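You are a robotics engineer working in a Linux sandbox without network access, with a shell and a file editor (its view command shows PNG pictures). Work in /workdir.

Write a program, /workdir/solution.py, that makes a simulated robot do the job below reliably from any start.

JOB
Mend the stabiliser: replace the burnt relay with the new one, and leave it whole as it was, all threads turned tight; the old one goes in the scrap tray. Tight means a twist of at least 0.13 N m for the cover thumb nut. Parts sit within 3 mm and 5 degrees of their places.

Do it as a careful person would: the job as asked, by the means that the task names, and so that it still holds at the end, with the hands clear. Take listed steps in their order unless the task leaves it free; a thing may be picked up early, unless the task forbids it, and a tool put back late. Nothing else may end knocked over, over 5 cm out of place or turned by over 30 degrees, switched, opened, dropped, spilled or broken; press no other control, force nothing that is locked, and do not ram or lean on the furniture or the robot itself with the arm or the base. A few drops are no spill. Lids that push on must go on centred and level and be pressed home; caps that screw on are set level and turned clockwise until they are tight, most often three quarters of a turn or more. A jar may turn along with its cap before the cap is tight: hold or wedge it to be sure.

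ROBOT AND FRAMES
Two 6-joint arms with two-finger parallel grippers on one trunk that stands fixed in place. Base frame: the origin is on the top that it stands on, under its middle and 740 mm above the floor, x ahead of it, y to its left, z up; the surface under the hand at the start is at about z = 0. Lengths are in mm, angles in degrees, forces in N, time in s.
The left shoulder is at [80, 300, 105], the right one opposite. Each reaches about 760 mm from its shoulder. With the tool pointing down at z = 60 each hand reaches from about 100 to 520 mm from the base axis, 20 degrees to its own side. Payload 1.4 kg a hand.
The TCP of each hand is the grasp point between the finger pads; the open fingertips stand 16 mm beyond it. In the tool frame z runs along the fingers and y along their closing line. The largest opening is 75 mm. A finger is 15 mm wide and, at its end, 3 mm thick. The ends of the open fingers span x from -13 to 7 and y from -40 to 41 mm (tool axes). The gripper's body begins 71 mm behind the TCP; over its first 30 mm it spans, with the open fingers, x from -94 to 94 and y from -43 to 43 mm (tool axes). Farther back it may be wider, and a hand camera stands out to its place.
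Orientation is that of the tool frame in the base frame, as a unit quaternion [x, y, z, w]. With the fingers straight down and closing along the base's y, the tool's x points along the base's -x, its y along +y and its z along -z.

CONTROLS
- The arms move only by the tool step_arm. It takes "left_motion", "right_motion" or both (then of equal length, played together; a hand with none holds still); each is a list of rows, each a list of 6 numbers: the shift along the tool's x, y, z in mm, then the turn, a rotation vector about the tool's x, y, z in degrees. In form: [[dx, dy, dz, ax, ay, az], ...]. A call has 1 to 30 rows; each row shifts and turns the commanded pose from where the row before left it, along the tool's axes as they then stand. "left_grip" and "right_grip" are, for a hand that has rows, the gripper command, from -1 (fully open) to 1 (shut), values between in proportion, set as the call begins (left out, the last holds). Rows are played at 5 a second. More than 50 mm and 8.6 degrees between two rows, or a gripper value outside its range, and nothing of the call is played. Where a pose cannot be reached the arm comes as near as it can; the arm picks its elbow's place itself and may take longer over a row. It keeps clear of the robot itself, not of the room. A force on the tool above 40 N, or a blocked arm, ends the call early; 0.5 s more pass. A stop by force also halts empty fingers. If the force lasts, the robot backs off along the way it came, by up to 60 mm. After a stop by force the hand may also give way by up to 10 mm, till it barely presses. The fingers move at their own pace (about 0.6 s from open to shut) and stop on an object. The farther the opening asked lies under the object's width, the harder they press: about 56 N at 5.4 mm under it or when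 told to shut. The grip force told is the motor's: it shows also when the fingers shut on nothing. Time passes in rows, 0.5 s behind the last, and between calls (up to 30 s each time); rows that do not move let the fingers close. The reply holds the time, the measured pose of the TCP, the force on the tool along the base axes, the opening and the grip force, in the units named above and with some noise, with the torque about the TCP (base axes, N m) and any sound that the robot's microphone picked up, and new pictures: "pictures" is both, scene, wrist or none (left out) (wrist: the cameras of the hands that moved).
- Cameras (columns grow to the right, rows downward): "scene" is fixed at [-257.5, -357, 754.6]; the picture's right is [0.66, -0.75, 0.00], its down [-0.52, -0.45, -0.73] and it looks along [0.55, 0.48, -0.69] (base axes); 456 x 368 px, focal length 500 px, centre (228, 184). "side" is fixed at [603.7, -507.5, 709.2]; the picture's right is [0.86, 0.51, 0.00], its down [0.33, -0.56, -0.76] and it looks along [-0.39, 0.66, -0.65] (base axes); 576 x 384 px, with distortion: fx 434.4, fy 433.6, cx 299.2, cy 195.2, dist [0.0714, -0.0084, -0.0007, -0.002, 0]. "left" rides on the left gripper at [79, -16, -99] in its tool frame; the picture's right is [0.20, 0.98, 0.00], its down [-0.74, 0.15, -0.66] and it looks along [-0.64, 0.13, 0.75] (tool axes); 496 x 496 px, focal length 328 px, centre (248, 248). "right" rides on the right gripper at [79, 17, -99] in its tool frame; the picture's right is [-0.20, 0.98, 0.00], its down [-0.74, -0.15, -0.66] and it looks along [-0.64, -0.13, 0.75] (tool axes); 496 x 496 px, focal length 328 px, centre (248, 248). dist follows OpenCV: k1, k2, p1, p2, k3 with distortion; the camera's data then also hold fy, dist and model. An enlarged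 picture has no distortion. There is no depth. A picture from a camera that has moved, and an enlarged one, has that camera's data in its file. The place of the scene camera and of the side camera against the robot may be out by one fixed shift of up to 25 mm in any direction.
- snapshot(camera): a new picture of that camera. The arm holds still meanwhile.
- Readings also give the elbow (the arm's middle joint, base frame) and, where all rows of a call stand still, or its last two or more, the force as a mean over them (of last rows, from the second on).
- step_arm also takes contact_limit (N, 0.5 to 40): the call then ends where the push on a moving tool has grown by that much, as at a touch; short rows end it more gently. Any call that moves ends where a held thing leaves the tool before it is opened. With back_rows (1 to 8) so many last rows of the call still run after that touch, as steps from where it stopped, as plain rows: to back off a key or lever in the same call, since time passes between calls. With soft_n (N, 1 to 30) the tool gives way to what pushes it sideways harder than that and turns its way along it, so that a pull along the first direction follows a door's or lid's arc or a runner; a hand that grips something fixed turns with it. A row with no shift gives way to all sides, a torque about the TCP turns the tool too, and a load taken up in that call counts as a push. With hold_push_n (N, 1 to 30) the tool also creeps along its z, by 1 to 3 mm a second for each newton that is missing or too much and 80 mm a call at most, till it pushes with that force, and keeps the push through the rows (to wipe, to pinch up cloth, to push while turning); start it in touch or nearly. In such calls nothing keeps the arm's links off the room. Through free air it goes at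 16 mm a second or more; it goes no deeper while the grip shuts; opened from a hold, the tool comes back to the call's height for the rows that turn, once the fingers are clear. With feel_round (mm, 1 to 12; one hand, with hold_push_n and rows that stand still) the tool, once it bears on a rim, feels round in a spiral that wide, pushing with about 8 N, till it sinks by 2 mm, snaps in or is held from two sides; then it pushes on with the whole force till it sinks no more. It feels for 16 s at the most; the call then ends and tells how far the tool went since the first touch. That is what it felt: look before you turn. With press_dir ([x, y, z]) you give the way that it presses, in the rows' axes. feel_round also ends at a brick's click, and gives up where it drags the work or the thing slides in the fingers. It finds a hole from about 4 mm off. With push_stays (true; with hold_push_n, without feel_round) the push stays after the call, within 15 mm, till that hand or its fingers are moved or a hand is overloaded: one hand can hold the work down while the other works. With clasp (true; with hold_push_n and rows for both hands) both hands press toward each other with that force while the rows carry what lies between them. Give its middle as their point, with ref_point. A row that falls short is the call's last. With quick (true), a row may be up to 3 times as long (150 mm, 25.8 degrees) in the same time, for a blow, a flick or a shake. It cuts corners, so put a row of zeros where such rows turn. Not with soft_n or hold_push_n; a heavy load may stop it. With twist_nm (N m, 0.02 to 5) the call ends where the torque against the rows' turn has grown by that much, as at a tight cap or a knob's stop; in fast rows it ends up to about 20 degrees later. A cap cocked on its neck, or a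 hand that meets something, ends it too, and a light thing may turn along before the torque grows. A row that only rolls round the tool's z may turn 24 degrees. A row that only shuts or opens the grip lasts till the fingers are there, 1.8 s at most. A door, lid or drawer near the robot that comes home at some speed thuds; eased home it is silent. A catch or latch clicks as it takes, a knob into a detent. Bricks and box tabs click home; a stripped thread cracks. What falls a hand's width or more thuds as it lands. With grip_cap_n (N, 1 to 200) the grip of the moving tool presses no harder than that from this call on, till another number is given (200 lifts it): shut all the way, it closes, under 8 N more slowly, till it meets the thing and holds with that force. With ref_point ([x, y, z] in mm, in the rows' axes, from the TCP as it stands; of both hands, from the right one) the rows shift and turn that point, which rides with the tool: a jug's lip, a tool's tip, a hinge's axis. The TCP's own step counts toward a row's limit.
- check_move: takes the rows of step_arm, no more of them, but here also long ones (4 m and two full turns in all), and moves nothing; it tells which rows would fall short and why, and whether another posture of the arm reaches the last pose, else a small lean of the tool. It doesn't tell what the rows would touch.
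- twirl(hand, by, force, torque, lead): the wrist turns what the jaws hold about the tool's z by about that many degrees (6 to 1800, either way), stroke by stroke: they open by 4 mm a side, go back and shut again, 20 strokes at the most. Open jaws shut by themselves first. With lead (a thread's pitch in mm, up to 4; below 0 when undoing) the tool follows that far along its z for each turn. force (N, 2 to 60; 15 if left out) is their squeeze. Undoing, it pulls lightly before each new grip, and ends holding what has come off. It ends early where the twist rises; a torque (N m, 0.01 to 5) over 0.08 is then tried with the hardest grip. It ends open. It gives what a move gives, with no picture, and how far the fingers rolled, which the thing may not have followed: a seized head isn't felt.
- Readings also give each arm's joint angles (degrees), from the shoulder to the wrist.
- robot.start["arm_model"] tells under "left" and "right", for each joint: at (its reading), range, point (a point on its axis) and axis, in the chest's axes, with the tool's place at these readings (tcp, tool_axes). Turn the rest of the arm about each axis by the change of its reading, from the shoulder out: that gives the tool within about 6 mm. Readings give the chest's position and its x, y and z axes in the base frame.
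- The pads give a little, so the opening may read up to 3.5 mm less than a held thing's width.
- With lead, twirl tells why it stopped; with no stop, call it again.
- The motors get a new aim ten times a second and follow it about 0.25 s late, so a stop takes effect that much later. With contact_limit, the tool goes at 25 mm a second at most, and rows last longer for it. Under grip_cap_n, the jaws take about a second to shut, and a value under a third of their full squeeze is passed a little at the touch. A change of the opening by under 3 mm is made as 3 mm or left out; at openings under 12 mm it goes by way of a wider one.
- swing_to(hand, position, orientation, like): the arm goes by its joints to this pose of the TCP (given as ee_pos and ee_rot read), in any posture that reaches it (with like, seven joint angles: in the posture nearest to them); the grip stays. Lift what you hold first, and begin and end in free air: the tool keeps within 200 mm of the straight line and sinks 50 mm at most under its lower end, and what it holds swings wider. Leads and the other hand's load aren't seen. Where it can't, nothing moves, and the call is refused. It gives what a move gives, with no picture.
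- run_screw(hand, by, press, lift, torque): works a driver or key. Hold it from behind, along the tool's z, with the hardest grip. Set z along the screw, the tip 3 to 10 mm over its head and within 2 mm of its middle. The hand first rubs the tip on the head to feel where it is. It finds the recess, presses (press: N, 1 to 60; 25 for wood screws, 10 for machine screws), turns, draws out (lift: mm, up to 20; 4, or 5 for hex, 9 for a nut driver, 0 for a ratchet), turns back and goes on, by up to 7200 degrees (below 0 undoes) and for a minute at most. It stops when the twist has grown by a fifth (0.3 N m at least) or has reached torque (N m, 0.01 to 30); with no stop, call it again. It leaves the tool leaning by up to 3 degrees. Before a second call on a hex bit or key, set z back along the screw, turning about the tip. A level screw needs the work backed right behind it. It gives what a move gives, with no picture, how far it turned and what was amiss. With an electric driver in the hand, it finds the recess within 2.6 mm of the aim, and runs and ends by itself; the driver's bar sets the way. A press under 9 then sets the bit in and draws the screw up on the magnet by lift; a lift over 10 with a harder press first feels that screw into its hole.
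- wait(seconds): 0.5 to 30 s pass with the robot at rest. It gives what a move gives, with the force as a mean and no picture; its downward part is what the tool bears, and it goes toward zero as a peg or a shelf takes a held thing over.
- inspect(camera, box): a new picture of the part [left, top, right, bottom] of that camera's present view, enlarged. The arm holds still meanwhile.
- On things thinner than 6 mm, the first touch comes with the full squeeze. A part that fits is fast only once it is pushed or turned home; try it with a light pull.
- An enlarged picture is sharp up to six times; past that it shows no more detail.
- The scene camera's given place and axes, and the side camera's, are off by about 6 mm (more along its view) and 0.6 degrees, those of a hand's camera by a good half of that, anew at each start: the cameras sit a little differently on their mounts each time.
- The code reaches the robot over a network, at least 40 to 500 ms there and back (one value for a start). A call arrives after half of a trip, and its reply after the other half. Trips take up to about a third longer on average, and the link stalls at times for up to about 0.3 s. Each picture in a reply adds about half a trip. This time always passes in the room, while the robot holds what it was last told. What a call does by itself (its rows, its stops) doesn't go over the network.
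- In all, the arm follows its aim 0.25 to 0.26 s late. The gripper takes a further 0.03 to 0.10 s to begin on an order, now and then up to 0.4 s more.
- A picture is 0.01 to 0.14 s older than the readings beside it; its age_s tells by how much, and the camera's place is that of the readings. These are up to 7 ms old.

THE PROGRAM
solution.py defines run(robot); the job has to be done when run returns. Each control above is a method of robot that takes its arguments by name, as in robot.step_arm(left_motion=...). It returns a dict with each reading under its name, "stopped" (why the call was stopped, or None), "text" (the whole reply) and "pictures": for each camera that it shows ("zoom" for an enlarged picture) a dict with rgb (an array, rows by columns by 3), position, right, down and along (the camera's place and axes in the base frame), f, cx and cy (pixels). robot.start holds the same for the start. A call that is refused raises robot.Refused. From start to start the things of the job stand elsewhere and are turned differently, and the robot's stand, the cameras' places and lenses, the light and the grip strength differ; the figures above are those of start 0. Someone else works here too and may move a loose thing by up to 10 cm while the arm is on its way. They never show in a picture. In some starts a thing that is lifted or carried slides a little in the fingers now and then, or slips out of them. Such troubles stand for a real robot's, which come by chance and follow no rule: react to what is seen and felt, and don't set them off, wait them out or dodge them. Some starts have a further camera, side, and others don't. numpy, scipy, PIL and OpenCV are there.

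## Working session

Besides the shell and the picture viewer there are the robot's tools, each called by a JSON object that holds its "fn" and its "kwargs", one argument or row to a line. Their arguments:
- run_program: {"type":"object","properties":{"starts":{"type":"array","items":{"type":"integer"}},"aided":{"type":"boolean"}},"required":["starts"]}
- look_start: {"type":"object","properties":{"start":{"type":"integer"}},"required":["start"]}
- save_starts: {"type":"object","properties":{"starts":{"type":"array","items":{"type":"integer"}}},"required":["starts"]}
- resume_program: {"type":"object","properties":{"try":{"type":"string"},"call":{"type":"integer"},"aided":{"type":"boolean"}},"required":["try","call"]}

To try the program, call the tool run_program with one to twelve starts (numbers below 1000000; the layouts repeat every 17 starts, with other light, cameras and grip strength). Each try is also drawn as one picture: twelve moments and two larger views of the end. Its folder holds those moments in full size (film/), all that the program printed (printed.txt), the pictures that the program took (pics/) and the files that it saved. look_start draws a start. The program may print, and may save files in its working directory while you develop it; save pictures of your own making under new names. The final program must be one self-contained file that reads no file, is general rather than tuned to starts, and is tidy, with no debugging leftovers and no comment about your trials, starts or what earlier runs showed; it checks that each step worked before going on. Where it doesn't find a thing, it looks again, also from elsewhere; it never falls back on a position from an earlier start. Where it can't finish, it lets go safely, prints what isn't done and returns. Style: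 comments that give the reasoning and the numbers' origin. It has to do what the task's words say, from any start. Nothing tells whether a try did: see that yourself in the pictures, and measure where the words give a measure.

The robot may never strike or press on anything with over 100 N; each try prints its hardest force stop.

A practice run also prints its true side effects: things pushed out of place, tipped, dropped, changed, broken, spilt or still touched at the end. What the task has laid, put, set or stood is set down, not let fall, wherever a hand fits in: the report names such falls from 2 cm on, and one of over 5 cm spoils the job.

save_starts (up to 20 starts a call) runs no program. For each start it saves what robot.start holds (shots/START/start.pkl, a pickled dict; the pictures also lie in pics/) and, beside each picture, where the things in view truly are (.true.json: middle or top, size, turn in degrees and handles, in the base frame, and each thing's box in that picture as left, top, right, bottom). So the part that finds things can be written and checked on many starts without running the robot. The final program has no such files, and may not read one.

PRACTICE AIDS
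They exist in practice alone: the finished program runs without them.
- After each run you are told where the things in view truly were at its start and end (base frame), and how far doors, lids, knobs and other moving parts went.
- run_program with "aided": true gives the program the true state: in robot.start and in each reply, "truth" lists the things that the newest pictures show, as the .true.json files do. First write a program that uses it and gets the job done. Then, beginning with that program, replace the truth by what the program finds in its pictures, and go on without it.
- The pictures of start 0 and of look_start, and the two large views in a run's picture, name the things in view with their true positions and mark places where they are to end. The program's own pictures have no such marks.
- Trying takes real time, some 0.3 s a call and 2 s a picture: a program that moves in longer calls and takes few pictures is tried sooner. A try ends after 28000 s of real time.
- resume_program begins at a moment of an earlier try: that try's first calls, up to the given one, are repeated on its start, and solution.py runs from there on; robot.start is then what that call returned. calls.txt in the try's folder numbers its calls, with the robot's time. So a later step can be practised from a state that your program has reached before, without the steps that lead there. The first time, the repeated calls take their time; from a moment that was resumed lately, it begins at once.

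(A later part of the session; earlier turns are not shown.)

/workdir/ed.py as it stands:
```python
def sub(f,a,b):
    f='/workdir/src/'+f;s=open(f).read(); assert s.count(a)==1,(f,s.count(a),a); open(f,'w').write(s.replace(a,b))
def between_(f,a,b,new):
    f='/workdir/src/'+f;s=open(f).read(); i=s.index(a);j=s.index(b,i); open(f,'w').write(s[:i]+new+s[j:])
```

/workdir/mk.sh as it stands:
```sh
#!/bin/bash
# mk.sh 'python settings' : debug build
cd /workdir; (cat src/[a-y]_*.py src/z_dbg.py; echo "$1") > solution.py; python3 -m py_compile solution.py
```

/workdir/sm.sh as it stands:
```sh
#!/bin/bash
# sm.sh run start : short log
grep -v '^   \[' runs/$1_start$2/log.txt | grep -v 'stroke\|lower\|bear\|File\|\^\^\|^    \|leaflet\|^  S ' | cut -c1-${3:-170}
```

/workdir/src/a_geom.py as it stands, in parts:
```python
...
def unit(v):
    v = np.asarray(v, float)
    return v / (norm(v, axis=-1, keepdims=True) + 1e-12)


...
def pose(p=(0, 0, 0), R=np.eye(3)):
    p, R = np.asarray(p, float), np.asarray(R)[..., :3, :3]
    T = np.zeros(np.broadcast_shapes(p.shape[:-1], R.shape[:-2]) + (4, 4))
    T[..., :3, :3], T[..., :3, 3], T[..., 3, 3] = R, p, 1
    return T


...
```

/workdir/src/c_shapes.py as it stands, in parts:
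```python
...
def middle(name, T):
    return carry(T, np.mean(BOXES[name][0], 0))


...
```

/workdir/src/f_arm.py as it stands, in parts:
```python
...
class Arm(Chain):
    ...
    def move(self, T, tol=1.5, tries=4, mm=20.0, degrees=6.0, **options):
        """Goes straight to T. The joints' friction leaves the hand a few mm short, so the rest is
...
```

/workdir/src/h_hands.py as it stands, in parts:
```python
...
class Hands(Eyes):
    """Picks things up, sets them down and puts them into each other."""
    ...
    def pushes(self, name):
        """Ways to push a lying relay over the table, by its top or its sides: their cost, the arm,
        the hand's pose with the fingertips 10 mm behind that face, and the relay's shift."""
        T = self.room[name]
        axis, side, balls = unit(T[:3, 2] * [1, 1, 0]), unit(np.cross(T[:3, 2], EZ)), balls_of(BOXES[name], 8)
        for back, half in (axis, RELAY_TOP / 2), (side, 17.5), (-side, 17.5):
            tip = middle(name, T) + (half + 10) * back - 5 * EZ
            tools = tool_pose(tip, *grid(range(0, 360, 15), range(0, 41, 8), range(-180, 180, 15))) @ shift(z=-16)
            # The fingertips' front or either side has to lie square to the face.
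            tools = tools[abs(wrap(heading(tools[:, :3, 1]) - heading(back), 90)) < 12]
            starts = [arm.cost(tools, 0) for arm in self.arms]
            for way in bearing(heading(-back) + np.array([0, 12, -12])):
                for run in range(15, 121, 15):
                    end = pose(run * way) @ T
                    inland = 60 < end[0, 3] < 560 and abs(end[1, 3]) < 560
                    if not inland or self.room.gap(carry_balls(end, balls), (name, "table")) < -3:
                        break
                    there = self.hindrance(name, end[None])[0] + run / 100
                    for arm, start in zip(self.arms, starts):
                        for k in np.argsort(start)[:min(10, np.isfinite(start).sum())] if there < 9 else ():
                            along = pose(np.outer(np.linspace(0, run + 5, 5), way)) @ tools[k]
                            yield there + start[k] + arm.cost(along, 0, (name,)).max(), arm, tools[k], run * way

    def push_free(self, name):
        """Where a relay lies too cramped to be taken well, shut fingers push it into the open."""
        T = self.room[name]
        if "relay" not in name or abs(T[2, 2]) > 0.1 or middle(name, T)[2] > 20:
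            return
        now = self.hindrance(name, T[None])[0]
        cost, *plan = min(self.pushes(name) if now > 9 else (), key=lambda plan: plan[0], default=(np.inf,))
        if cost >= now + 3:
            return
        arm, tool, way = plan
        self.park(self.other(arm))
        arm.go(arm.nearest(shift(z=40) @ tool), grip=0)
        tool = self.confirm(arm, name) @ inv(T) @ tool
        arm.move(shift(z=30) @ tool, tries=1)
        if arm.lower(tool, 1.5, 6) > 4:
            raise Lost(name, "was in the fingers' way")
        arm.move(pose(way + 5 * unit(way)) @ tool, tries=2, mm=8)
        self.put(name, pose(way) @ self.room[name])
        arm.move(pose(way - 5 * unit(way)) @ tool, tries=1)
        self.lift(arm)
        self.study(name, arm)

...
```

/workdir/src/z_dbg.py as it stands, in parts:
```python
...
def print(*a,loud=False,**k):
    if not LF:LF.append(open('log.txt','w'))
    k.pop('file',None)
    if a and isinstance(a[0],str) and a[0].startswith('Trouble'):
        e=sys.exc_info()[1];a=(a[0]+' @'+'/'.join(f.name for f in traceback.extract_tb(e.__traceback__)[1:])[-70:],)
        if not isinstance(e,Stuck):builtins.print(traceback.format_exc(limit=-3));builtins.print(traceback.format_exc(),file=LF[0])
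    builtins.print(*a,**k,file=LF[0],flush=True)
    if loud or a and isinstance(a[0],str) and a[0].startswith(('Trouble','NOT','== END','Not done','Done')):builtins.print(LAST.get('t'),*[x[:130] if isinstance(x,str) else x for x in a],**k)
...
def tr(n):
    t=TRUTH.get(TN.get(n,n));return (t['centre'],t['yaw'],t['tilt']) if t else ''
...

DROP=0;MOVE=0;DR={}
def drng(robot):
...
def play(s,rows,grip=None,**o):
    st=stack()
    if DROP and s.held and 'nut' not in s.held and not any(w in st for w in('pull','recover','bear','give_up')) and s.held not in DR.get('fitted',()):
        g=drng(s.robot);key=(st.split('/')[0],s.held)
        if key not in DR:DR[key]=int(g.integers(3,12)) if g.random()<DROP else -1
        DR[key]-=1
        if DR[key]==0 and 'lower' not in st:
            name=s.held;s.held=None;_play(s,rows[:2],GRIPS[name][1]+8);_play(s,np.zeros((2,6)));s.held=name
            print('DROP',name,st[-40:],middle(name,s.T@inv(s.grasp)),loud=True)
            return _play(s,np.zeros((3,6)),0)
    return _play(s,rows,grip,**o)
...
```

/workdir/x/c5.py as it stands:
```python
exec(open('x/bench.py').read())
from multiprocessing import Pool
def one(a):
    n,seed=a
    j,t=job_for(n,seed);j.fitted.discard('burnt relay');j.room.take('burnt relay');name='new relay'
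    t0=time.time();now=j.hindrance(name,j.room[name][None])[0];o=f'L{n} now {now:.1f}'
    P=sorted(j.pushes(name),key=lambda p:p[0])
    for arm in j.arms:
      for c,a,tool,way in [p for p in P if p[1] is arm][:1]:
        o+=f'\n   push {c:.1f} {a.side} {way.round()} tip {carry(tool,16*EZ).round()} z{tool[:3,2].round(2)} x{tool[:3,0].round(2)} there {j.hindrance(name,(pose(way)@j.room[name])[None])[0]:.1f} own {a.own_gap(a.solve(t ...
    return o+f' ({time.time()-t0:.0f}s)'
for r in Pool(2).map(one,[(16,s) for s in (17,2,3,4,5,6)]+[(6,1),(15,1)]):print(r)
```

```bash
cd /workdir && python3 - <<'E'
exec(open('/workdir/ed.py').read())
sub('h_hands.py','(half + 10) * back','(half + 17) * back')
sub('h_hands.py','fingertips 10 mm behind','fingertips 17 mm behind')
sub('h_hands.py','np.linspace(0, run + 5, 5)','np.linspace(0, run + 12, 5)')
sub('h_hands.py','arm.move(pose(way + 5 * unit(way)) @ tool, tries=2, mm=8)','arm.move(pose(way + 12 * unit(way)) @ tool, tries=2, mm=8)')
sub('h_hands.py','arm.move(pose(way - 5 * unit(way)) @ tool, tries=1)','arm.move(pose(way) @ tool, tries=1)')
E
python3 -c "exec(open('x/c5.py').read())" | grep -v '^   push.*left'
cat >> src/z_dbg.py <<'E'
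_pf=Hands.push_free
def push_free(s,n):
    T=s.room[n];_pf(s,n)
    if T is not s.room[n]:print('  pushed',n,middle(n,T),middle(n,s.room[n]),tr(n))
Hands.push_free=push_free
E
./mk.sh 'RESUME=("042_start84",8);STOP=9'
```

```text
L16 now inf
   push 22.9 right [30.  5.  0.] tip [ 44. 170.  13.] z[ 0.37  0.37 -0.85] x[-0.92  0.08 -0.37] there 7.4 own 8 q[ 97.  28.  95.  35. 115.  90.] (2s)
L16 now inf
   push 7.1 right [89. 16.  0.] tip [ 44. 170.  13.] z[ 0.37  0.37 -0.85] x[-0.92  0.08 -0.37] there 0.5 own 19 q[ 97.  26.  98.  34. 114.  91.] (1s)
L16 now inf
   push 2.4 right [74. 13.  0.] tip [ 44. 170.  13.] z[ 0.37  0.37 -0.85] x[-0.92  0.08 -0.37] there 0.5 own 28 q[ 95.  26.  98.  35. 114.  89.] (2s)
L16 now inf
   push 2.9 right [74. 13.  0.] tip [ 44. 170.  13.] z[-0.07  0.27 -0.96] x[ 1.    0.01 -0.07] there 0.5 own 33 q[ 94.  29.  89.  47.  83. -80.] (2s)
L16 now inf
   push 16.6 right [89. 16.  0.] tip [ 44. 170.  13.] z[-0.14  0.51 -0.85] x[ 0.99  0.04 -0.14] there 0.5 own 10 q[ 96.  21. 108.  17.  87. -82.] (2s)
L16 now inf
   push 4.8 right [103.  18.   0.] tip [ 44. 170.  13.] z[-0.11  0.39 -0.91] x[ 0.99  0.02 -0.11] there 0.5 own 23 q[ 96.  24. 100.  32.  83. -87.] (2s)
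L6 now 6.9 (0s)
L15 now 3.0
   push 3.9 right [ 4. 14.  0.] tip [137. 196.  13.] z[ 0.    0.64 -0.77] x[-0.26 -0.74 -0.62] there 3.1 own 28 q[77. 27. 99. 15. 80.  6.] (7s)
```

{"fn": "resume_program", "kwargs": {
  "try": "042_start84",
  "call": 351,
  "aided": true
}}

```text
start 84: the program ran to its end; ended at 717 s after 138 calls; force stops 0; side effects: none; picture: runs/044_start84/film.png
truly, at the start (base frame, mm): stabiliser cover middle [253.0, -90.0, 99.0], turned -90.0 degrees; new relay middle [94.0, 168.0, 18.0], turned 178.0 degrees; cover thumb nut middle [289.0, -162.0, 129.0], turned -90.0 degrees; cover thumb nut middle [217.0, -18.0, 129.0], turned -90.0 degrees; scrap top [238.0, -320.0, 4.0], turned -90.0 degrees; leaflet middle [470.0, -42.0, 133.0], turned -89.0 degrees; voltage stabiliser middle [253.0, -90.0, 67.0], turned -90.0 degrees; scrap tray middle [238.0, -320.0, 13.0], turned -90.0 degrees; relay holder middle [107.0, 120.0, 10.0], turned -87.0 degrees
truly, at the end (base frame, mm): stabiliser cover middle [497.0, 450.0, 53.0], turned -20.0 degrees; new relay middle [241.0, -136.0, 81.0], turned -90.0 degrees; cover thumb nut middle [399.0, -398.0, 7.0], turned -81.0 degrees; cover thumb nut middle [249.0, 100.0, 7.0], turned 2.0 degrees; burnt relay middle [245.0, -310.0, 22.0], turned 62.0 degrees; scrap top [238.0, -320.0, 4.0], turned -90.0 degrees; voltage stabiliser middle [253.0, -90.0, 67.0], turned -90.0 degrees; scrap tray middle [238.0, -320.0, 13.0], turned -90.0 degrees; leaflet middle [470.0, -42.0, 133.0], turned -89.0 degrees; relay holder middle [105.0, 117.0, 10.0], turned -87.0 degrees
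716.9 == END call 489 t 716.9 real 176
```

```bash
cd /workdir && ./sm.sh 044 84; cat runs/044_start84/log.txt | tail -60 | cut -c1-170
```

```text
== 8 plug the new relay in call 351 t 552.1 real 0
  pushed new relay [ 83.5 169.5  17.5] [159.3 172.9  17.5] ([169.0, 171.0, 18.0], -178.0, 90)
  move new relay left b60 [ -0.  -19.1  37. ] [104.5 120.5  24. ]
   key 0.68   key 0.15   key 0.26   key 0.38 -> new relay 123 ([106.0, 120.0, 40.0], 34.0, 0)
  move new relay right b20 [-1.7  0.  33.7] None
== END call 489 t 716.9 real 176
== 8 plug the new relay in call 351 t 552.1 real 0
   [0] plug/examine/study new relay 0.84 128 [-0.3 -1.   0.1 -0.1  0.  -0.2]
   [16] identify left new relay [ 83.4 169.8   0. ] 0.74 128 [ 83.4 169.5  17.5] 90
   [17] plug/examine/study/confirm new relay 0.8 128 [-0.3 -1.1 -0.  -0.1  0.  -0.1]
   [18] plug/fetch/push_free/push_free/confirm new relay 0.89 86 [ 0.7 -1.3 -0.2  0.1 -0.3  0. ]
   lower plug/fetch/push_free/push_free (1.5, 6) [0.7 0.1 0.2] [ 0.4 -1.7 -2.7] [1.  0.5 0.7]
   [19] plug/fetch/push_free/push_free/study new relay 0.76 137 [ 3.5 -0.3 -0.7  0.2 -2.4  0.2]
   [35] identify right new relay [158.6 170.3   0. ] 0.73 136 [159.4 172.9  17.5] 90
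   [36] plug/fetch/push_free/push_free/study/confirm new relay 0.77 137 [ 3.5 -0.4 -0.7  0.1 -2.3  0.1]
  pushed new relay [ 83.5 169.5  17.5] [159.3 172.9  17.5] ([169.0, 171.0, 18.0], -178.0, 90)
  move new relay left b60 [ -0.  -19.1  37. ] [104.5 120.5  24. ]
   [37] plug/fetch/pick/confirm new relay 0.95 139 [-3.4 -1.  -0.8  0.   0.9  0.2]
   lower plug/fetch/pick (1.5, 6) [ 0.  -0.2  0. ] [-0.8  0.3  1.2] [ 1.  -1.2  0.8]
   [38] plug/fetch/pick/confirm new relay 0.94 125 [ 0.2 -1.1 -0.  -0.  -0.1  0.1]
   [39] etch/leave/stand_up/insert/carry_over/check_hold new relay 0.99 101 [-0.1 -0.5 -0.8 -0.   0.1  0.1]
   [40] etch/leave/stand_up/insert/carry_over/check_hold new relay 0.99 101 [-0.1 -0.5 -0.8 -0.   0.1  0.1]
   [41] plug/fetch/leave/stand_up/insert/confirm holder 1.0 37 [ 0.8 -0.2  0.3  0.  -0.1 -0.2]
   [42] plug/fetch/leave/stand_up/insert/check_hold new relay 0.98 101 [ 0.   0.  -0.1 -0.   0.  -0. ]
   [43] plug/fetch/leave/stand_up/insert/check_hold new relay 0.98 101 [ 0.   0.  -0.1 -0.   0.  -0. ]
   [44] plug/fetch/leave/stand_up/insert/confirm holder 1.0 29 [ 1.2  0.3  0.1  0.  -0.1  0.4]
   lower ug/fetch/leave/stand_up/insert (8.5, 4, 14) [ 0.1 -0.1 -0.2] [-1.3  0.   7.1] [-0.6 -0.8  1.7]
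   lower plug/fetch/leave/stand_up (-3, 4, 3) [ 0.1 -1.2 -0.4] [-1.  -0.9  1.1] [0.7 0.  1. ]
   [45] plug/fetch/leave/examine/read_key/study/confirm new relay 0.86 134 [ 0.9 -0.6  1.2  0.2 -0.1  0.1]
   key 0.68   key 0.15   key 0.26   key 0.38 -> new relay 123 ([106.0, 120.0, 40.0], 34.0, 0)
  move new relay right b20 [-1.7  0.  33.7] None
   [46] plug/fetch/pick/confirm new relay 0.87 133 [-0.2 -0.1  2.8  0.1 -0.3 -0. ]
   lower plug/fetch/pick (1.5, 6) [ 0.1 -0.1  0.2] [ 0.1 -0.1  1.1] [0.1 0.7 1.4]
   [47] plug/fetch/pick/confirm new relay 0.88 117 [-0.7 -1.   2.7  0.  -0.3 -0. ]
   [48] plug/insert/carry_over/check_hold new relay 0.91 91 [-0.  -0.3  0.1 -0.3  0.   0.1]
   [49] plug/insert/carry_over/check_hold new relay 0.91 91 [-0.  -0.3  0.1 -0.3  0.   0.1]
   [50] plug/insert/confirm chassis 0.88 155 [ 2.2 -1.2  0.3  0.1 -0.  -0.2]
   [51] plug/insert/check_hold new relay 0.86 91 [ 0.   0.   0.  -0.  -0.1  0.1]
   [52] plug/insert/check_hold new relay 0.85 91 [ 0.   0.   0.  -0.  -0.1  0.1]
   [53] plug/insert/confirm chassis 0.87 136 [-0.4  0.9  1.1  0.3  0.  -0.2]
   lower plug/insert (8.5, 12, 14) [-0.   0.2 -0.1] [-0.1  0.3  8. ] [0.4 0.5 3.6]
   bear plug/_lean r [ 240.9 -137.2  108.8] [-1.2  0.   6.7] [-0.5  0.3 -0.1] 34.5 [-0.3]
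   bear plug/_lean r [ 241.  -137.2  105.8] [ 0.6 -0.3  9.5] [-0.5  0.   0.3] 34.5 [-0.5]
   bear plug/_lean r [ 241.4 -137.9  104.9] [-0.1  0.1 12.3] [-0.4 -0.3  0.5] 34.5 [-0.5]
   bear plug/_lean r [ 240.9 -137.4  104.1] [ 0.3  0.1 15.7] [ 0.  -0.4 -0.2] 34.5 [-0.8]
   bear plug/_lean r [ 240.9 -137.5  102.6] [-0.1 -1.  17.4] [ 0.6 -0.6 -0.2] 34.5 [-0.3]
   bear plug/_lean r [ 240.9 -138.7  101.3] [ 0.9  1.  20.7] [ 0.6 -0.5 -0.3] 34.5 [-0.2]
   bear plug/_lean r [ 240.  -139.1   98.9] [-0.5 -0.9 22.8] [ 0.6 -1.   0.4] 34.5 [-0.2]
   ! 711.7  snap plug/bear
   bear plug/_lean r [ 240.1 -140.2   94.9] [ 0.4  0.7 23.5] [ 3.3 -1.9 -0.2] 34.5 [-0.9]
   bear plug/ease/_lean r [ 241.2 -137.7   99.3] [ 0.  -0.5 16. ] [ 1.5 -0.5  0.6] 34.5 [-0.1]
   bear plug/ease/_lean r [ 241.4 -137.4   99.7] [-1.3 -0.9  2.9] [ 0.7 -0.5  0.4] 34.5 [0.1]
   [54] plug/confirm new relay 0.9 132 [ 0.6 -0.4  0.1  0.   0.3 -0.4]
== END call 489 t 716.9 real 176
```

View /workdir/runs/044_start84/film.png

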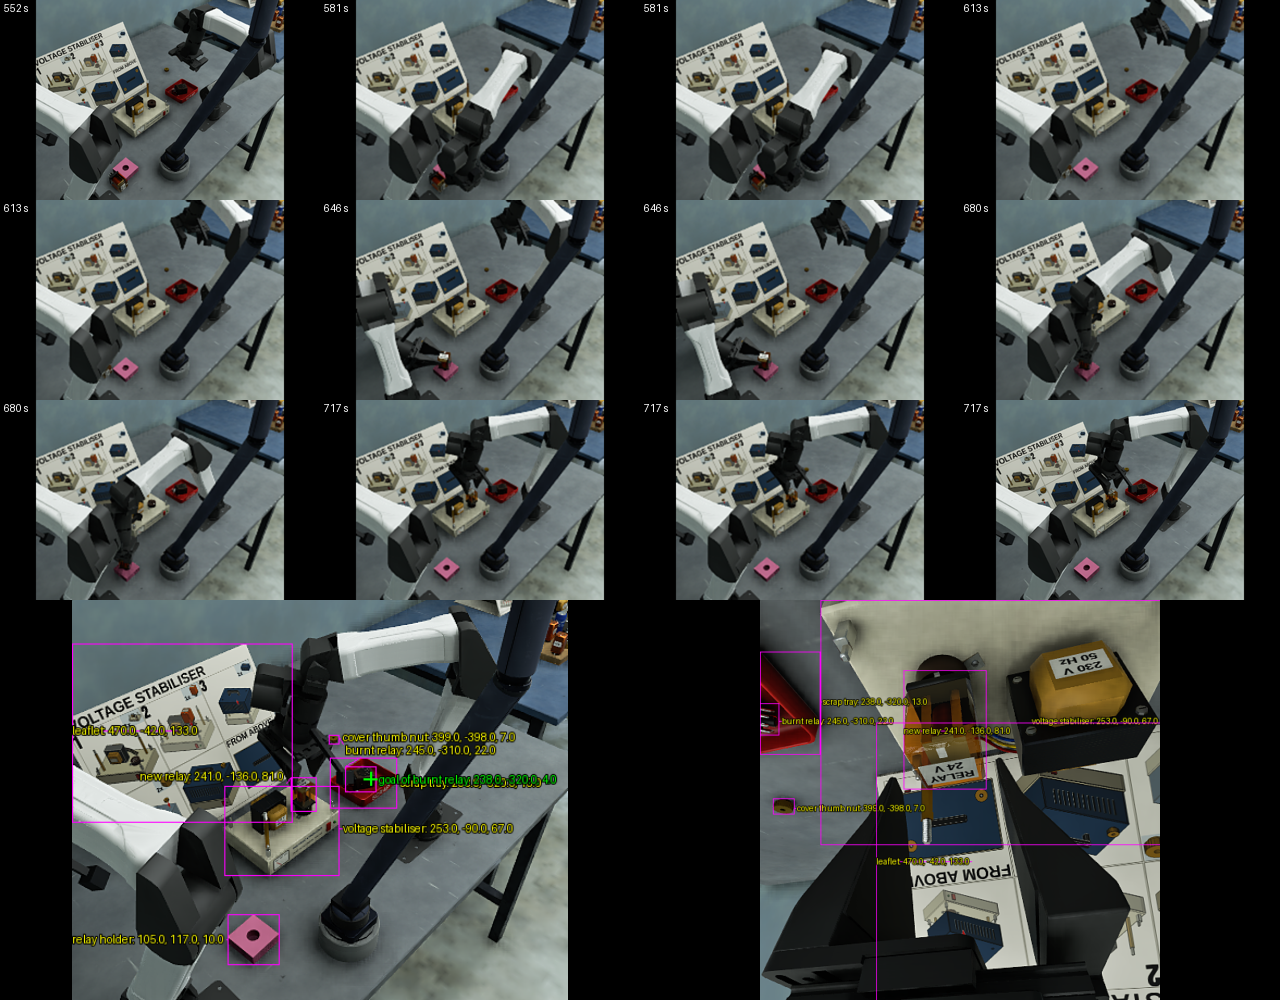

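```bash
cd /workdir && python3 - <<'E'
exec(open('/workdir/ed.py').read())
sub('z_dbg.py',"if DROP and s.held and 'nut' not in s.held and","if DROP and s.held and any(w in s.held for w in WHAT) and")
sub('z_dbg.py',"DROP=0;MOVE=0;","DROP=0;MOVE=0;WHAT=('relay','cover');")
E
./mk.sh 'DROP=0.35;WHAT=("nut",)'; cp -r src old/src_045
```

```text
(no output)
```

{"fn": "run_program", "kwargs": {
  "starts": [101,91,100,86,89,90,93,95,96,97,98,99],
  "aided": true
}}

```text
start 101: the program ran to its end; ended at 1476 s after 1051 calls; force stops 0; side effects: none; picture: runs/045_start101/film.png
truly, at the start (base frame, mm): stabiliser cover middle [253.0, -90.0, 99.0], turned -90.0 degrees; new relay middle [94.0, 168.0, 18.0], turned 178.0 degrees; cover thumb nut middle [289.0, -162.0, 129.0], turned -90.0 degrees; cover thumb nut middle [217.0, -18.0, 129.0], turned -90.0 degrees; scrap top [238.0, -320.0, 4.0], turned -90.0 degrees; leaflet middle [470.0, -42.0, 133.0], turned -89.0 degrees; voltage stabiliser middle [253.0, -90.0, 67.0], turned -90.0 degrees; scrap tray middle [238.0, -320.0, 13.0], turned -90.0 degrees; relay holder middle [107.0, 120.0, 10.0], turned -87.0 degrees
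truly, at the end (base frame, mm): stabiliser cover middle [256.0, -87.0, 99.0], turned -88.0 degrees; new relay middle [245.0, -134.0, 81.0], turned -88.0 degrees; cover thumb nut middle [308.0, 98.0, 10.0], turned -110.0 degrees; cover thumb nut middle [217.0, -17.0, 128.0], turned -76.0 degrees; burnt relay middle [238.0, -318.0, 22.0], turned -123.0 degrees; scrap top [238.0, -320.0, 4.0], turned -90.0 degrees; scrap tray middle [238.0, -320.0, 13.0], turned -90.0 degrees; voltage stabiliser middle [256.0, -88.0, 67.0], turned -88.0 degrees; relay holder middle [105.0, 118.0, 10.0], turned -87.0 degrees; leaflet middle [470.0, -42.0, 133.0], turned -89.0 degrees
809.2 Trouble: the left arm didn't get where it was sent. @put_cover_on/insert/carry_over/go
1101.0 DROP second nut screw_on/insert/move [ 289.4 -161.6  152.2]
1102.5 Trouble: the second nut slipped out of the fingers. @<lambda>/screw_on/insert/move/follow/trace/play/play
1134.5 Trouble: the second nut doesn't show in its place. @<lambda>/screw_on/fetch/pick/confirm
1169.4 Trouble: the second nut doesn't show in its place. @<lambda>/screw_on/fetch/pick/confirm
1219.2 Trouble: the second nut slipped out of the fingers. @>/screw_on/fetch/leave/w/set_down/carry_over/go/follow/trace/play/play
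1465.2 Trouble: the second nut can't be got into the right grasp. @<lambda>/screw_on/fetch
1465.2 NOT DONE tighten the second nut

start 91: the program ran to its end; ended at 1229 s after 746 calls; force stops 0; side effects: none; picture: runs/045_start91/film.png
truly, at the start (base frame, mm): stabiliser cover middle [253.0, -90.0, 99.0], turned -90.0 degrees; new relay middle [44.0, 100.0, 18.0], turned -78.0 degrees; cover thumb nut middle [289.0, -162.0, 129.0], turned -90.0 degrees; cover thumb nut middle [217.0, -18.0, 129.0], turned -90.0 degrees; scrap top [238.0, -320.0, 4.0], turned -90.0 degrees; scrap tray middle [238.0, -320.0, 13.0], turned -90.0 degrees; voltage stabiliser middle [253.0, -90.0, 67.0], turned -90.0 degrees; relay holder middle [223.0, 110.0, 10.0], turned -90.0 degrees; leaflet middle [533.0, 7.0, 133.0], turned -85.0 degrees
truly, at the end (base frame, mm): stabiliser cover middle [254.0, -89.0, 99.0], turned -90.0 degrees; new relay middle [241.0, -136.0, 81.0], turned -90.0 degrees; cover thumb nut middle [289.0, -162.0, 128.0], turned -108.0 degrees; cover thumb nut middle [217.0, -18.0, 128.0], turned 103.0 degrees; burnt relay middle [243.0, -315.0, 22.0], turned 63.0 degrees; scrap top [238.0, -319.0, 4.0], turned -90.0 degrees; scrap tray middle [238.0, -319.0, 13.0], turned -90.0 degrees; relay holder middle [224.0, 110.0, 10.0], turned -90.0 degrees; voltage stabiliser middle [253.0, -90.0, 67.0], turned -90.0 degrees
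1228.6 == END call 746 t 1228.6 real 1267

start 100: the program ran to its end; ended at 1315 s after 891 calls; force stops 0; side effects: none; picture: runs/045_start100/film.png
truly, at the start (base frame, mm): stabiliser cover middle [253.0, 10.0, 99.0], turned -90.0 degrees; new relay middle [131.0, 231.0, 18.0], turned -5.0 degrees; cover thumb nut middle [289.0, -62.0, 129.0], turned -90.0 degrees; cover thumb nut middle [217.0, 82.0, 129.0], turned -90.0 degrees; scrap top [238.0, -220.0, 4.0], turned -90.0 degrees; scrap tray middle [238.0, -220.0, 13.0], turned -90.0 degrees; leaflet middle [499.0, -105.0, 133.0], turned -85.0 degrees; relay holder middle [223.0, 210.0, 10.0], turned -90.0 degrees; voltage stabiliser middle [253.0, 10.0, 67.0], turned -90.0 degrees
truly, at the end (base frame, mm): stabiliser cover middle [253.0, 10.0, 99.0], turned -90.0 degrees; new relay middle [241.0, -36.0, 81.0], turned -90.0 degrees; cover thumb nut middle [289.0, -62.0, 128.0], turned -54.0 degrees; cover thumb nut middle [217.0, 82.0, 128.0], turned 44.0 degrees; burnt relay middle [238.0, -217.0, 22.0], turned -92.0 degrees; scrap top [238.0, -219.0, 4.0], turned -90.0 degrees; scrap tray middle [238.0, -219.0, 13.0], turned -90.0 degrees; relay holder middle [224.0, 209.0, 10.0], turned -90.0 degrees; leaflet middle [499.0, -105.0, 133.0], turned -85.0 degrees; voltage stabiliser middle [253.0, 10.0, 67.0], turned -90.0 degrees
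394.0 DROP second nut undo/put_aside/leave/set_down/move [ 405.1 -452.1   21.8]
395.7 Trouble: the second nut slipped out of the fingers. @<lambda>/undo/put_aside/leave/w/set_down/move/follow/trace/play/play
1315.2 == END call 891 t 1315.2 real 1364

start 86: the program ran to its end; ended at 1300 s after 868 calls; force stops 0; side effects: none; picture: runs/045_start86/film.png
truly, at the start (base frame, mm): stabiliser cover middle [203.0, 60.0, 99.0], turned -90.0 degrees; new relay middle [7.0, 127.0, 18.0], turned -131.0 degrees; cover thumb nut middle [239.0, -12.0, 129.0], turned -90.0 degrees; cover thumb nut middle [167.0, 132.0, 129.0], turned -90.0 degrees; scrap top [188.0, -170.0, 4.0], turned -90.0 degrees; scrap tray middle [188.0, -170.0, 13.0], turned -90.0 degrees; relay holder middle [173.0, 260.0, 10.0], turned -90.0 degrees; leaflet middle [470.0, -48.0, 133.0], turned -104.0 degrees; voltage stabiliser middle [203.0, 60.0, 67.0], turned -90.0 degrees
truly, at the end (base frame, mm): stabiliser cover middle [204.0, 61.0, 99.0], turned -90.0 degrees; new relay middle [191.0, 14.0, 81.0], turned -91.0 degrees; cover thumb nut middle [239.0, -12.0, 128.0], turned -80.0 degrees; cover thumb nut middle [167.0, 132.0, 129.0], turned -139.0 degrees; burnt relay middle [203.0, -173.0, 22.0], turned 74.0 degrees; scrap top [191.0, -170.0, 4.0], turned -90.0 degrees; relay holder middle [170.0, 260.0, 10.0], turned -90.0 degrees; scrap tray middle [191.0, -170.0, 13.0], turned -90.0 degrees; voltage stabiliser middle [203.0, 60.0, 67.0], turned -90.0 degrees; leaflet middle [470.0, -48.0, 133.0], turned -104.0 degrees
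830.9 Trouble: the cover slipped out of the fingers. @put_cover_on/insert/carry_over/go/follow/trace/play/play
887.9 Trouble: the cover slipped out of the fingers. @put_cover_on/insert/carry_over/go/follow/trace/play/play
1299.5 == END call 868 t 1299.5 real 1361

start 89: the program ran to its end; ended at 1091 s after 682 calls; force stops 0; side effects: none; picture: runs/045_start89/film.png
truly, at the start (base frame, mm): stabiliser cover middle [253.0, 10.0, 99.0], turned -90.0 degrees; new relay middle [314.0, 220.0, 18.0], turned 80.0 degrees; cover thumb nut middle [289.0, -62.0, 129.0], turned -90.0 degrees; cover thumb nut middle [217.0, 82.0, 129.0], turned -90.0 degrees; scrap top [238.0, -220.0, 4.0], turned -90.0 degrees; relay holder middle [223.0, 210.0, 10.0], turned -90.0 degrees; scrap tray middle [238.0, -220.0, 13.0], turned -90.0 degrees; leaflet middle [500.0, 74.0, 133.0], turned -75.0 degrees; voltage stabiliser middle [253.0, 10.0, 67.0], turned -90.0 degrees
truly, at the end (base frame, mm): stabiliser cover middle [254.0, 11.0, 99.0], turned -90.0 degrees; cover thumb nut middle [289.0, -62.0, 128.0], turned -93.0 degrees; cover thumb nut middle [217.0, 82.0, 128.0], turned -102.0 degrees; burnt relay middle [237.0, -209.0, 22.0], turned -91.0 degrees; scrap top [238.0, -220.0, 4.0], turned -90.0 degrees; scrap tray middle [238.0, -220.0, 13.0], turned -90.0 degrees; relay holder middle [221.0, 208.0, 10.0], turned -90.0 degrees; voltage stabiliser middle [253.0, 10.0, 67.0], turned -90.0 degrees; leaflet middle [500.0, 74.0, 133.0], turned -75.0 degrees
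1091.3 == END call 682 t 1091.3 real 1174

start 90: the program ran to its end; ended at 923 s after 635 calls; force stops 0; side effects: none; picture: runs/045_start90/film.png
truly, at the start (base frame, mm): stabiliser cover middle [253.0, 10.0, 99.0], turned -90.0 degrees; new relay middle [327.0, 178.0, 18.0], turned 161.0 degrees; cover thumb nut middle [289.0, -62.0, 129.0], turned -90.0 degrees; cover thumb nut middle [217.0, 82.0, 129.0], turned -90.0 degrees; scrap top [238.0, -220.0, 4.0], turned -90.0 degrees; scrap tray middle [238.0, -220.0, 13.0], turned -90.0 degrees; relay holder middle [223.0, 210.0, 10.0], turned -90.0 degrees; leaflet middle [558.0, 61.0, 133.0], turned -77.0 degrees; voltage stabiliser middle [253.0, 10.0, 67.0], turned -90.0 degrees
truly, at the end (base frame, mm): 
785.0 DROP first nut screw_on/insert/move [215.5  83.3 157.5]
786.5 Trouble: the first nut slipped out of the fingers. @<lambda>/screw_on/insert/move/follow/trace/play/play
823.3 Trouble: the first nut doesn't show in its place. @<lambda>/screw_on/fetch/pick/confirm
897.9 Trouble: no hand can take the first nut to its place. @<lambda>/screw_on/fetch/w/next_move
913.8 Trouble: no hand can take the first nut to its place. @<lambda>/screw_on/fetch/w/next_move
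917.0 Trouble: no hand can take the first nut to its place. @<lambda>/screw_on/fetch/w/next_move
917.0 NOT DONE tighten the first nut

start 93: the program ran to its end; ended at 1087 s after 729 calls; force stops 0; side effects: none; picture: runs/045_start93/film.png
truly, at the start (base frame, mm): stabiliser cover middle [203.0, 10.0, 99.0], turned -90.0 degrees; new relay middle [329.0, -51.0, 18.0], turned -89.0 degrees; cover thumb nut middle [239.0, -62.0, 129.0], turned -90.0 degrees; cover thumb nut middle [167.0, 82.0, 129.0], turned -90.0 degrees; scrap top [188.0, -220.0, 4.0], turned -90.0 degrees; scrap tray middle [188.0, -220.0, 13.0], turned -90.0 degrees; relay holder middle [173.0, 210.0, 10.0], turned -90.0 degrees; leaflet middle [531.0, 65.0, 133.0], turned -94.0 degrees; voltage stabiliser middle [203.0, 10.0, 67.0], turned -90.0 degrees
truly, at the end (base frame, mm): stabiliser cover middle [202.0, 10.0, 99.0], turned -90.0 degrees; new relay middle [191.0, -36.0, 81.0], turned -90.0 degrees; cover thumb nut middle [239.0, -62.0, 128.0], turned -76.0 degrees; cover thumb nut middle [167.0, 82.0, 128.0], turned -112.0 degrees; scrap top [189.0, -220.0, 4.0], turned -90.0 degrees; scrap tray middle [189.0, -220.0, 13.0], turned -90.0 degrees; relay holder middle [170.0, 211.0, 10.0], turned -90.0 degrees; voltage stabiliser middle [203.0, 10.0, 67.0], turned -90.0 degrees; leaflet middle [531.0, 65.0, 133.0], turned -94.0 degrees
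1086.8 == END call 729 t 1086.8 real 1139

start 95: the program ran to its end; ended at 1486 s after 941 calls; force stops 0; side effects: none; picture: runs/045_start95/film.png
truly, at the start (base frame, mm): stabiliser cover middle [203.0, 60.0, 99.0], turned -90.0 degrees; new relay middle [263.0, 338.0, 18.0], turned 153.0 degrees; cover thumb nut middle [239.0, -12.0, 129.0], turned -90.0 degrees; cover thumb nut middle [167.0, 132.0, 129.0], turned -90.0 degrees; scrap top [188.0, -170.0, 4.0], turned -90.0 degrees; relay holder middle [173.0, 260.0, 10.0], turned -90.0 degrees; leaflet middle [515.0, 53.0, 133.0], turned -93.0 degrees; scrap tray middle [188.0, -170.0, 13.0], turned -90.0 degrees; voltage stabiliser middle [203.0, 60.0, 67.0], turned -90.0 degrees
truly, at the end (base frame, mm): stabiliser cover middle [203.0, 61.0, 99.0], turned -90.0 degrees; new relay middle [191.0, 14.0, 81.0], turned -91.0 degrees; cover thumb nut middle [239.0, -12.0, 128.0], turned 100.0 degrees; cover thumb nut middle [167.0, 132.0, 128.0], turned 35.0 degrees; burnt relay middle [195.0, -171.0, 22.0], turned 75.0 degrees; scrap top [192.0, -170.0, 4.0], turned -90.0 degrees; relay holder middle [172.0, 259.0, 10.0], turned -90.0 degrees; scrap tray middle [192.0, -170.0, 13.0], turned -90.0 degrees; voltage stabiliser middle [203.0, 60.0, 67.0], turned -90.0 degrees; leaflet middle [515.0, 53.0, 133.0], turned -93.0 degrees
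971.5 DROP first nut screw_on/fetch/lift/move [398.8 400.3  46.4]
973.3 Trouble: the first nut slipped out of the fingers. @<lambda>/screw_on/fetch/lift/move/follow/trace/play/play
1485.6 == END call 941 t 1485.6 real 1531

start 96: the program ran to its end; ended at 1229 s after 717 calls; force stops 0; side effects: none; picture: runs/045_start96/film.png
truly, at the start (base frame, mm): stabiliser cover middle [253.0, -90.0, 99.0], turned -90.0 degrees; new relay middle [109.0, 83.0, 18.0], turned 164.0 degrees; cover thumb nut middle [289.0, -162.0, 129.0], turned -90.0 degrees; cover thumb nut middle [217.0, -18.0, 129.0], turned -90.0 degrees; scrap top [238.0, -320.0, 4.0], turned -90.0 degrees; scrap tray middle [238.0, -320.0, 13.0], turned -90.0 degrees; voltage stabiliser middle [253.0, -90.0, 67.0], turned -90.0 degrees; relay holder middle [223.0, 110.0, 10.0], turned -90.0 degrees; leaflet middle [580.0, -45.0, 133.0], turned -87.0 degrees
truly, at the end (base frame, mm): stabiliser cover middle [253.0, -90.0, 99.0], turned -90.0 degrees; new relay middle [241.0, -136.0, 81.0], turned -90.0 degrees; cover thumb nut middle [289.0, -162.0, 128.0], turned -109.0 degrees; cover thumb nut middle [217.0, -18.0, 128.0], turned -76.0 degrees; burnt relay middle [248.0, -327.0, 22.0], turned -44.0 degrees; scrap top [238.0, -320.0, 4.0], turned -90.0 degrees; scrap tray middle [238.0, -320.0, 13.0], turned -90.0 degrees; relay holder middle [225.0, 109.0, 10.0], turned -90.0 degrees; voltage stabiliser middle [253.0, -90.0, 67.0], turned -90.0 degrees
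1229.2 == END call 717 t 1229.2 real 1283

start 97: the program ran to its end; ended at 1206 s after 791 calls; force stops 0; side effects: none; picture: runs/045_start97/film.png
truly, at the start (base frame, mm): stabiliser cover middle [253.0, 10.0, 99.0], turned -90.0 degrees; new relay middle [104.0, 117.0, 18.0], turned 0.0 degrees; cover thumb nut middle [289.0, -62.0, 129.0], turned -90.0 degrees; cover thumb nut middle [217.0, 82.0, 129.0], turned -90.0 degrees; scrap tray middle [238.0, -220.0, 13.0], turned -90.0 degrees; relay holder middle [223.0, 210.0, 10.0], turned -90.0 degrees; leaflet middle [572.0, 52.0, 133.0], turned -71.0 degrees; voltage stabiliser middle [253.0, 10.0, 67.0], turned -90.0 degrees
truly, at the end (base frame, mm): stabiliser cover middle [252.0, 9.0, 99.0], turned -90.0 degrees; new relay middle [241.0, -36.0, 81.0], turned -90.0 degrees; cover thumb nut middle [289.0, -62.0, 128.0], turned -92.0 degrees; cover thumb nut middle [217.0, 82.0, 128.0], turned 78.0 degrees; burnt relay middle [237.0, -215.0, 22.0], turned 178.0 degrees; scrap top [238.0, -220.0, 4.0], turned -90.0 degrees; scrap tray middle [238.0, -220.0, 13.0], turned -90.0 degrees; relay holder middle [221.0, 208.0, 10.0], turned -90.0 degrees; voltage stabiliser middle [253.0, 10.0, 67.0], turned -90.0 degrees
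1205.8 == END call 791 t 1205.8 real 1259

start 98: the program ran to its end; ended at 1107 s after 770 calls; force stops 0; side effects: none; picture: runs/045_start98/film.png
truly, at the start (base frame, mm): stabiliser cover middle [203.0, 60.0, 99.0], turned -90.0 degrees; new relay middle [284.0, 257.0, 18.0], turned -14.0 degrees; cover thumb nut middle [239.0, -12.0, 129.0], turned -90.0 degrees; cover thumb nut middle [167.0, 132.0, 129.0], turned -90.0 degrees; scrap top [188.0, -170.0, 4.0], turned -90.0 degrees; relay holder middle [173.0, 260.0, 10.0], turned -90.0 degrees; leaflet middle [451.0, 164.0, 133.0], turned -91.0 degrees; voltage stabiliser middle [203.0, 60.0, 67.0], turned -90.0 degrees; scrap tray middle [188.0, -170.0, 13.0], turned -90.0 degrees
truly, at the end (base frame, mm): stabiliser cover middle [203.0, 61.0, 99.0], turned -90.0 degrees; new relay middle [191.0, 14.0, 81.0], turned -90.0 degrees; cover thumb nut middle [239.0, -12.0, 128.0], turned -108.0 degrees; cover thumb nut middle [167.0, 132.0, 128.0], turned -52.0 degrees; burnt relay middle [195.0, -170.0, 22.0], turned 76.0 degrees; scrap top [189.0, -170.0, 4.0], turned -90.0 degrees; relay holder middle [170.0, 261.0, 10.0], turned -90.0 degrees; scrap tray middle [189.0, -170.0, 13.0], turned -90.0 degrees; leaflet middle [451.0, 164.0, 133.0], turned -91.0 degrees; voltage stabiliser middle [203.0, 60.0, 67.0], turned -90.0 degrees
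1107.2 == END call 770 t 1107.2 real 1190

start 99: the program ran to its end; ended at 949 s after 624 calls; force stops 0; side effects: none; picture: runs/045_start99/film.png
truly, at the start (base frame, mm): stabiliser cover middle [253.0, 10.0, 99.0], turned -90.0 degrees; new relay middle [321.0, 210.0, 18.0], turned 156.0 degrees; cover thumb nut middle [289.0, -62.0, 129.0], turned -90.0 degrees; cover thumb nut middle [217.0, 82.0, 129.0], turned -90.0 degrees; scrap top [238.0, -220.0, 4.0], turned -90.0 degrees; scrap tray middle [238.0, -220.0, 13.0], turned -90.0 degrees; relay holder middle [223.0, 210.0, 10.0], turned -90.0 degrees; leaflet middle [474.0, -10.0, 133.0], turned -90.0 degrees; voltage stabiliser middle [253.0, 10.0, 67.0], turned -90.0 degrees
truly, at the end (base frame, mm): 
909.5 Trouble: the first nut isn't on its stud. @<lambda>/screw_on/w/stroke
927.7 Trouble: no hand can take the first nut to its place. @<lambda>/screw_on/fetch/w/next_move
936.7 Trouble: no hand can take the first nut to its place. @<lambda>/screw_on/fetch/w/next_move
940.0 Trouble: no hand can take the first nut to its place. @<lambda>/screw_on/fetch/w/next_move
943.2 Trouble: no hand can take the first nut to its place. @<lambda>/screw_on/fetch/w/next_move
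943.2 NOT DONE tighten the first nut
```

```bash
cd /workdir && awk '/^== 10/{p=1} p' runs/045_start99/log.txt | cut -c1-190 | head -70
```

```text
== 10 tighten the first nut call 552 t 843.1 real 955
  move first nut left b0 [-0.  0. 19.] None
   [263] screw_on/fetch/pick/confirm first nut 0.93 59 [ 0.  -0.3  0.3 -0.  -0.  -0.3]
   lower screw_on/fetch/pick (1.5, 6) [-0.4 -0.4 -0. ] [-0.8  0.2  0.7] [-1.6 -0.2  0.5]
   [264] screw_on/fetch/pick/confirm first nut 0.97 58 [ 0.3 -0.3  0.4  0.  -0.1 -0. ]
   [265] screw_on/insert/carry_over/check_hold first nut 0.97 26 [-0.3  0.2 -0.   0.   0.2  0. ]
   [266] screw_on/insert/carry_over/check_hold first nut 0.97 26 [-0.8  0.1  0.5  0.   1.5  0. ]
   [267] screw_on/insert/confirm cover 0.87 127 [ 1.5  1.7 -0.2 -0.   0.   0.3]
   [268] screw_on/insert/check_hold first nut 1.0 26 [ 0.1  0.  -0.1  0.  -0.2 -0. ]
   [269] screw_on/insert/check_hold first nut 1.0 26 [ 0.4  0.1 -0.4  0.  -1.  -0. ]
   [270] screw_on/insert/confirm cover 0.9 113 [-0.1 -0.1 -0.3 -0.  -0.   0.1]
   lower screw_on/insert (8, 5, 11) [ 0.2  0.3 -0.3] [ 0.9 -0.3  7.5] [ 1.8 -3.1  2. ]
   stroke (np.float64(-116.0), np.float64(116.0), 30) [5.  5.3 6.7] [ 1.7 -4.   3.2] 0.07 20.7 97 []
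   ! 907.7 stopped in row 2 (left hand): the held thing left the tool; the commanded pose is now the measured one thud screw_on/stroke/roll
   [271] screw_on/stroke/confirm cover 0.65 71 [-1.1 -0.2  0.4 -0.1 -0.  -0.1]
Trouble: the first nut isn't on its stud. @<lambda>/screw_on/w/stroke
   [286] identify scene first nut [200. 132.   0.] 0.84 41 [201.6 125.9   6.5] 180
  found first nut 920.9 [201.6 125.9   6.5] 177 truth 
   [287] recover/find_again/study first nut 0.77 75 [ 0.6 -0.9  0.1  0.   0.1  0.7]
   [302] identify left first nut [201.6 125.9   0. ] 0.84 75 [201.  125.    6.4] 180
   [303] recover/find_again/study/confirm first nut 0.84 75 [ 0.1  0.3 -0.1  0.   0.   1.3]
Trouble: no hand can take the first nut to its place. @<lambda>/screw_on/fetch/w/next_move
Trouble: no hand can take the first nut to its place. @<lambda>/screw_on/fetch/w/next_move
Trouble: no hand can take the first nut to its place. @<lambda>/screw_on/fetch/w/next_move
Trouble: no hand can take the first nut to its place. @<lambda>/screw_on/fetch/w/next_move
NOT DONE tighten the first nut
```

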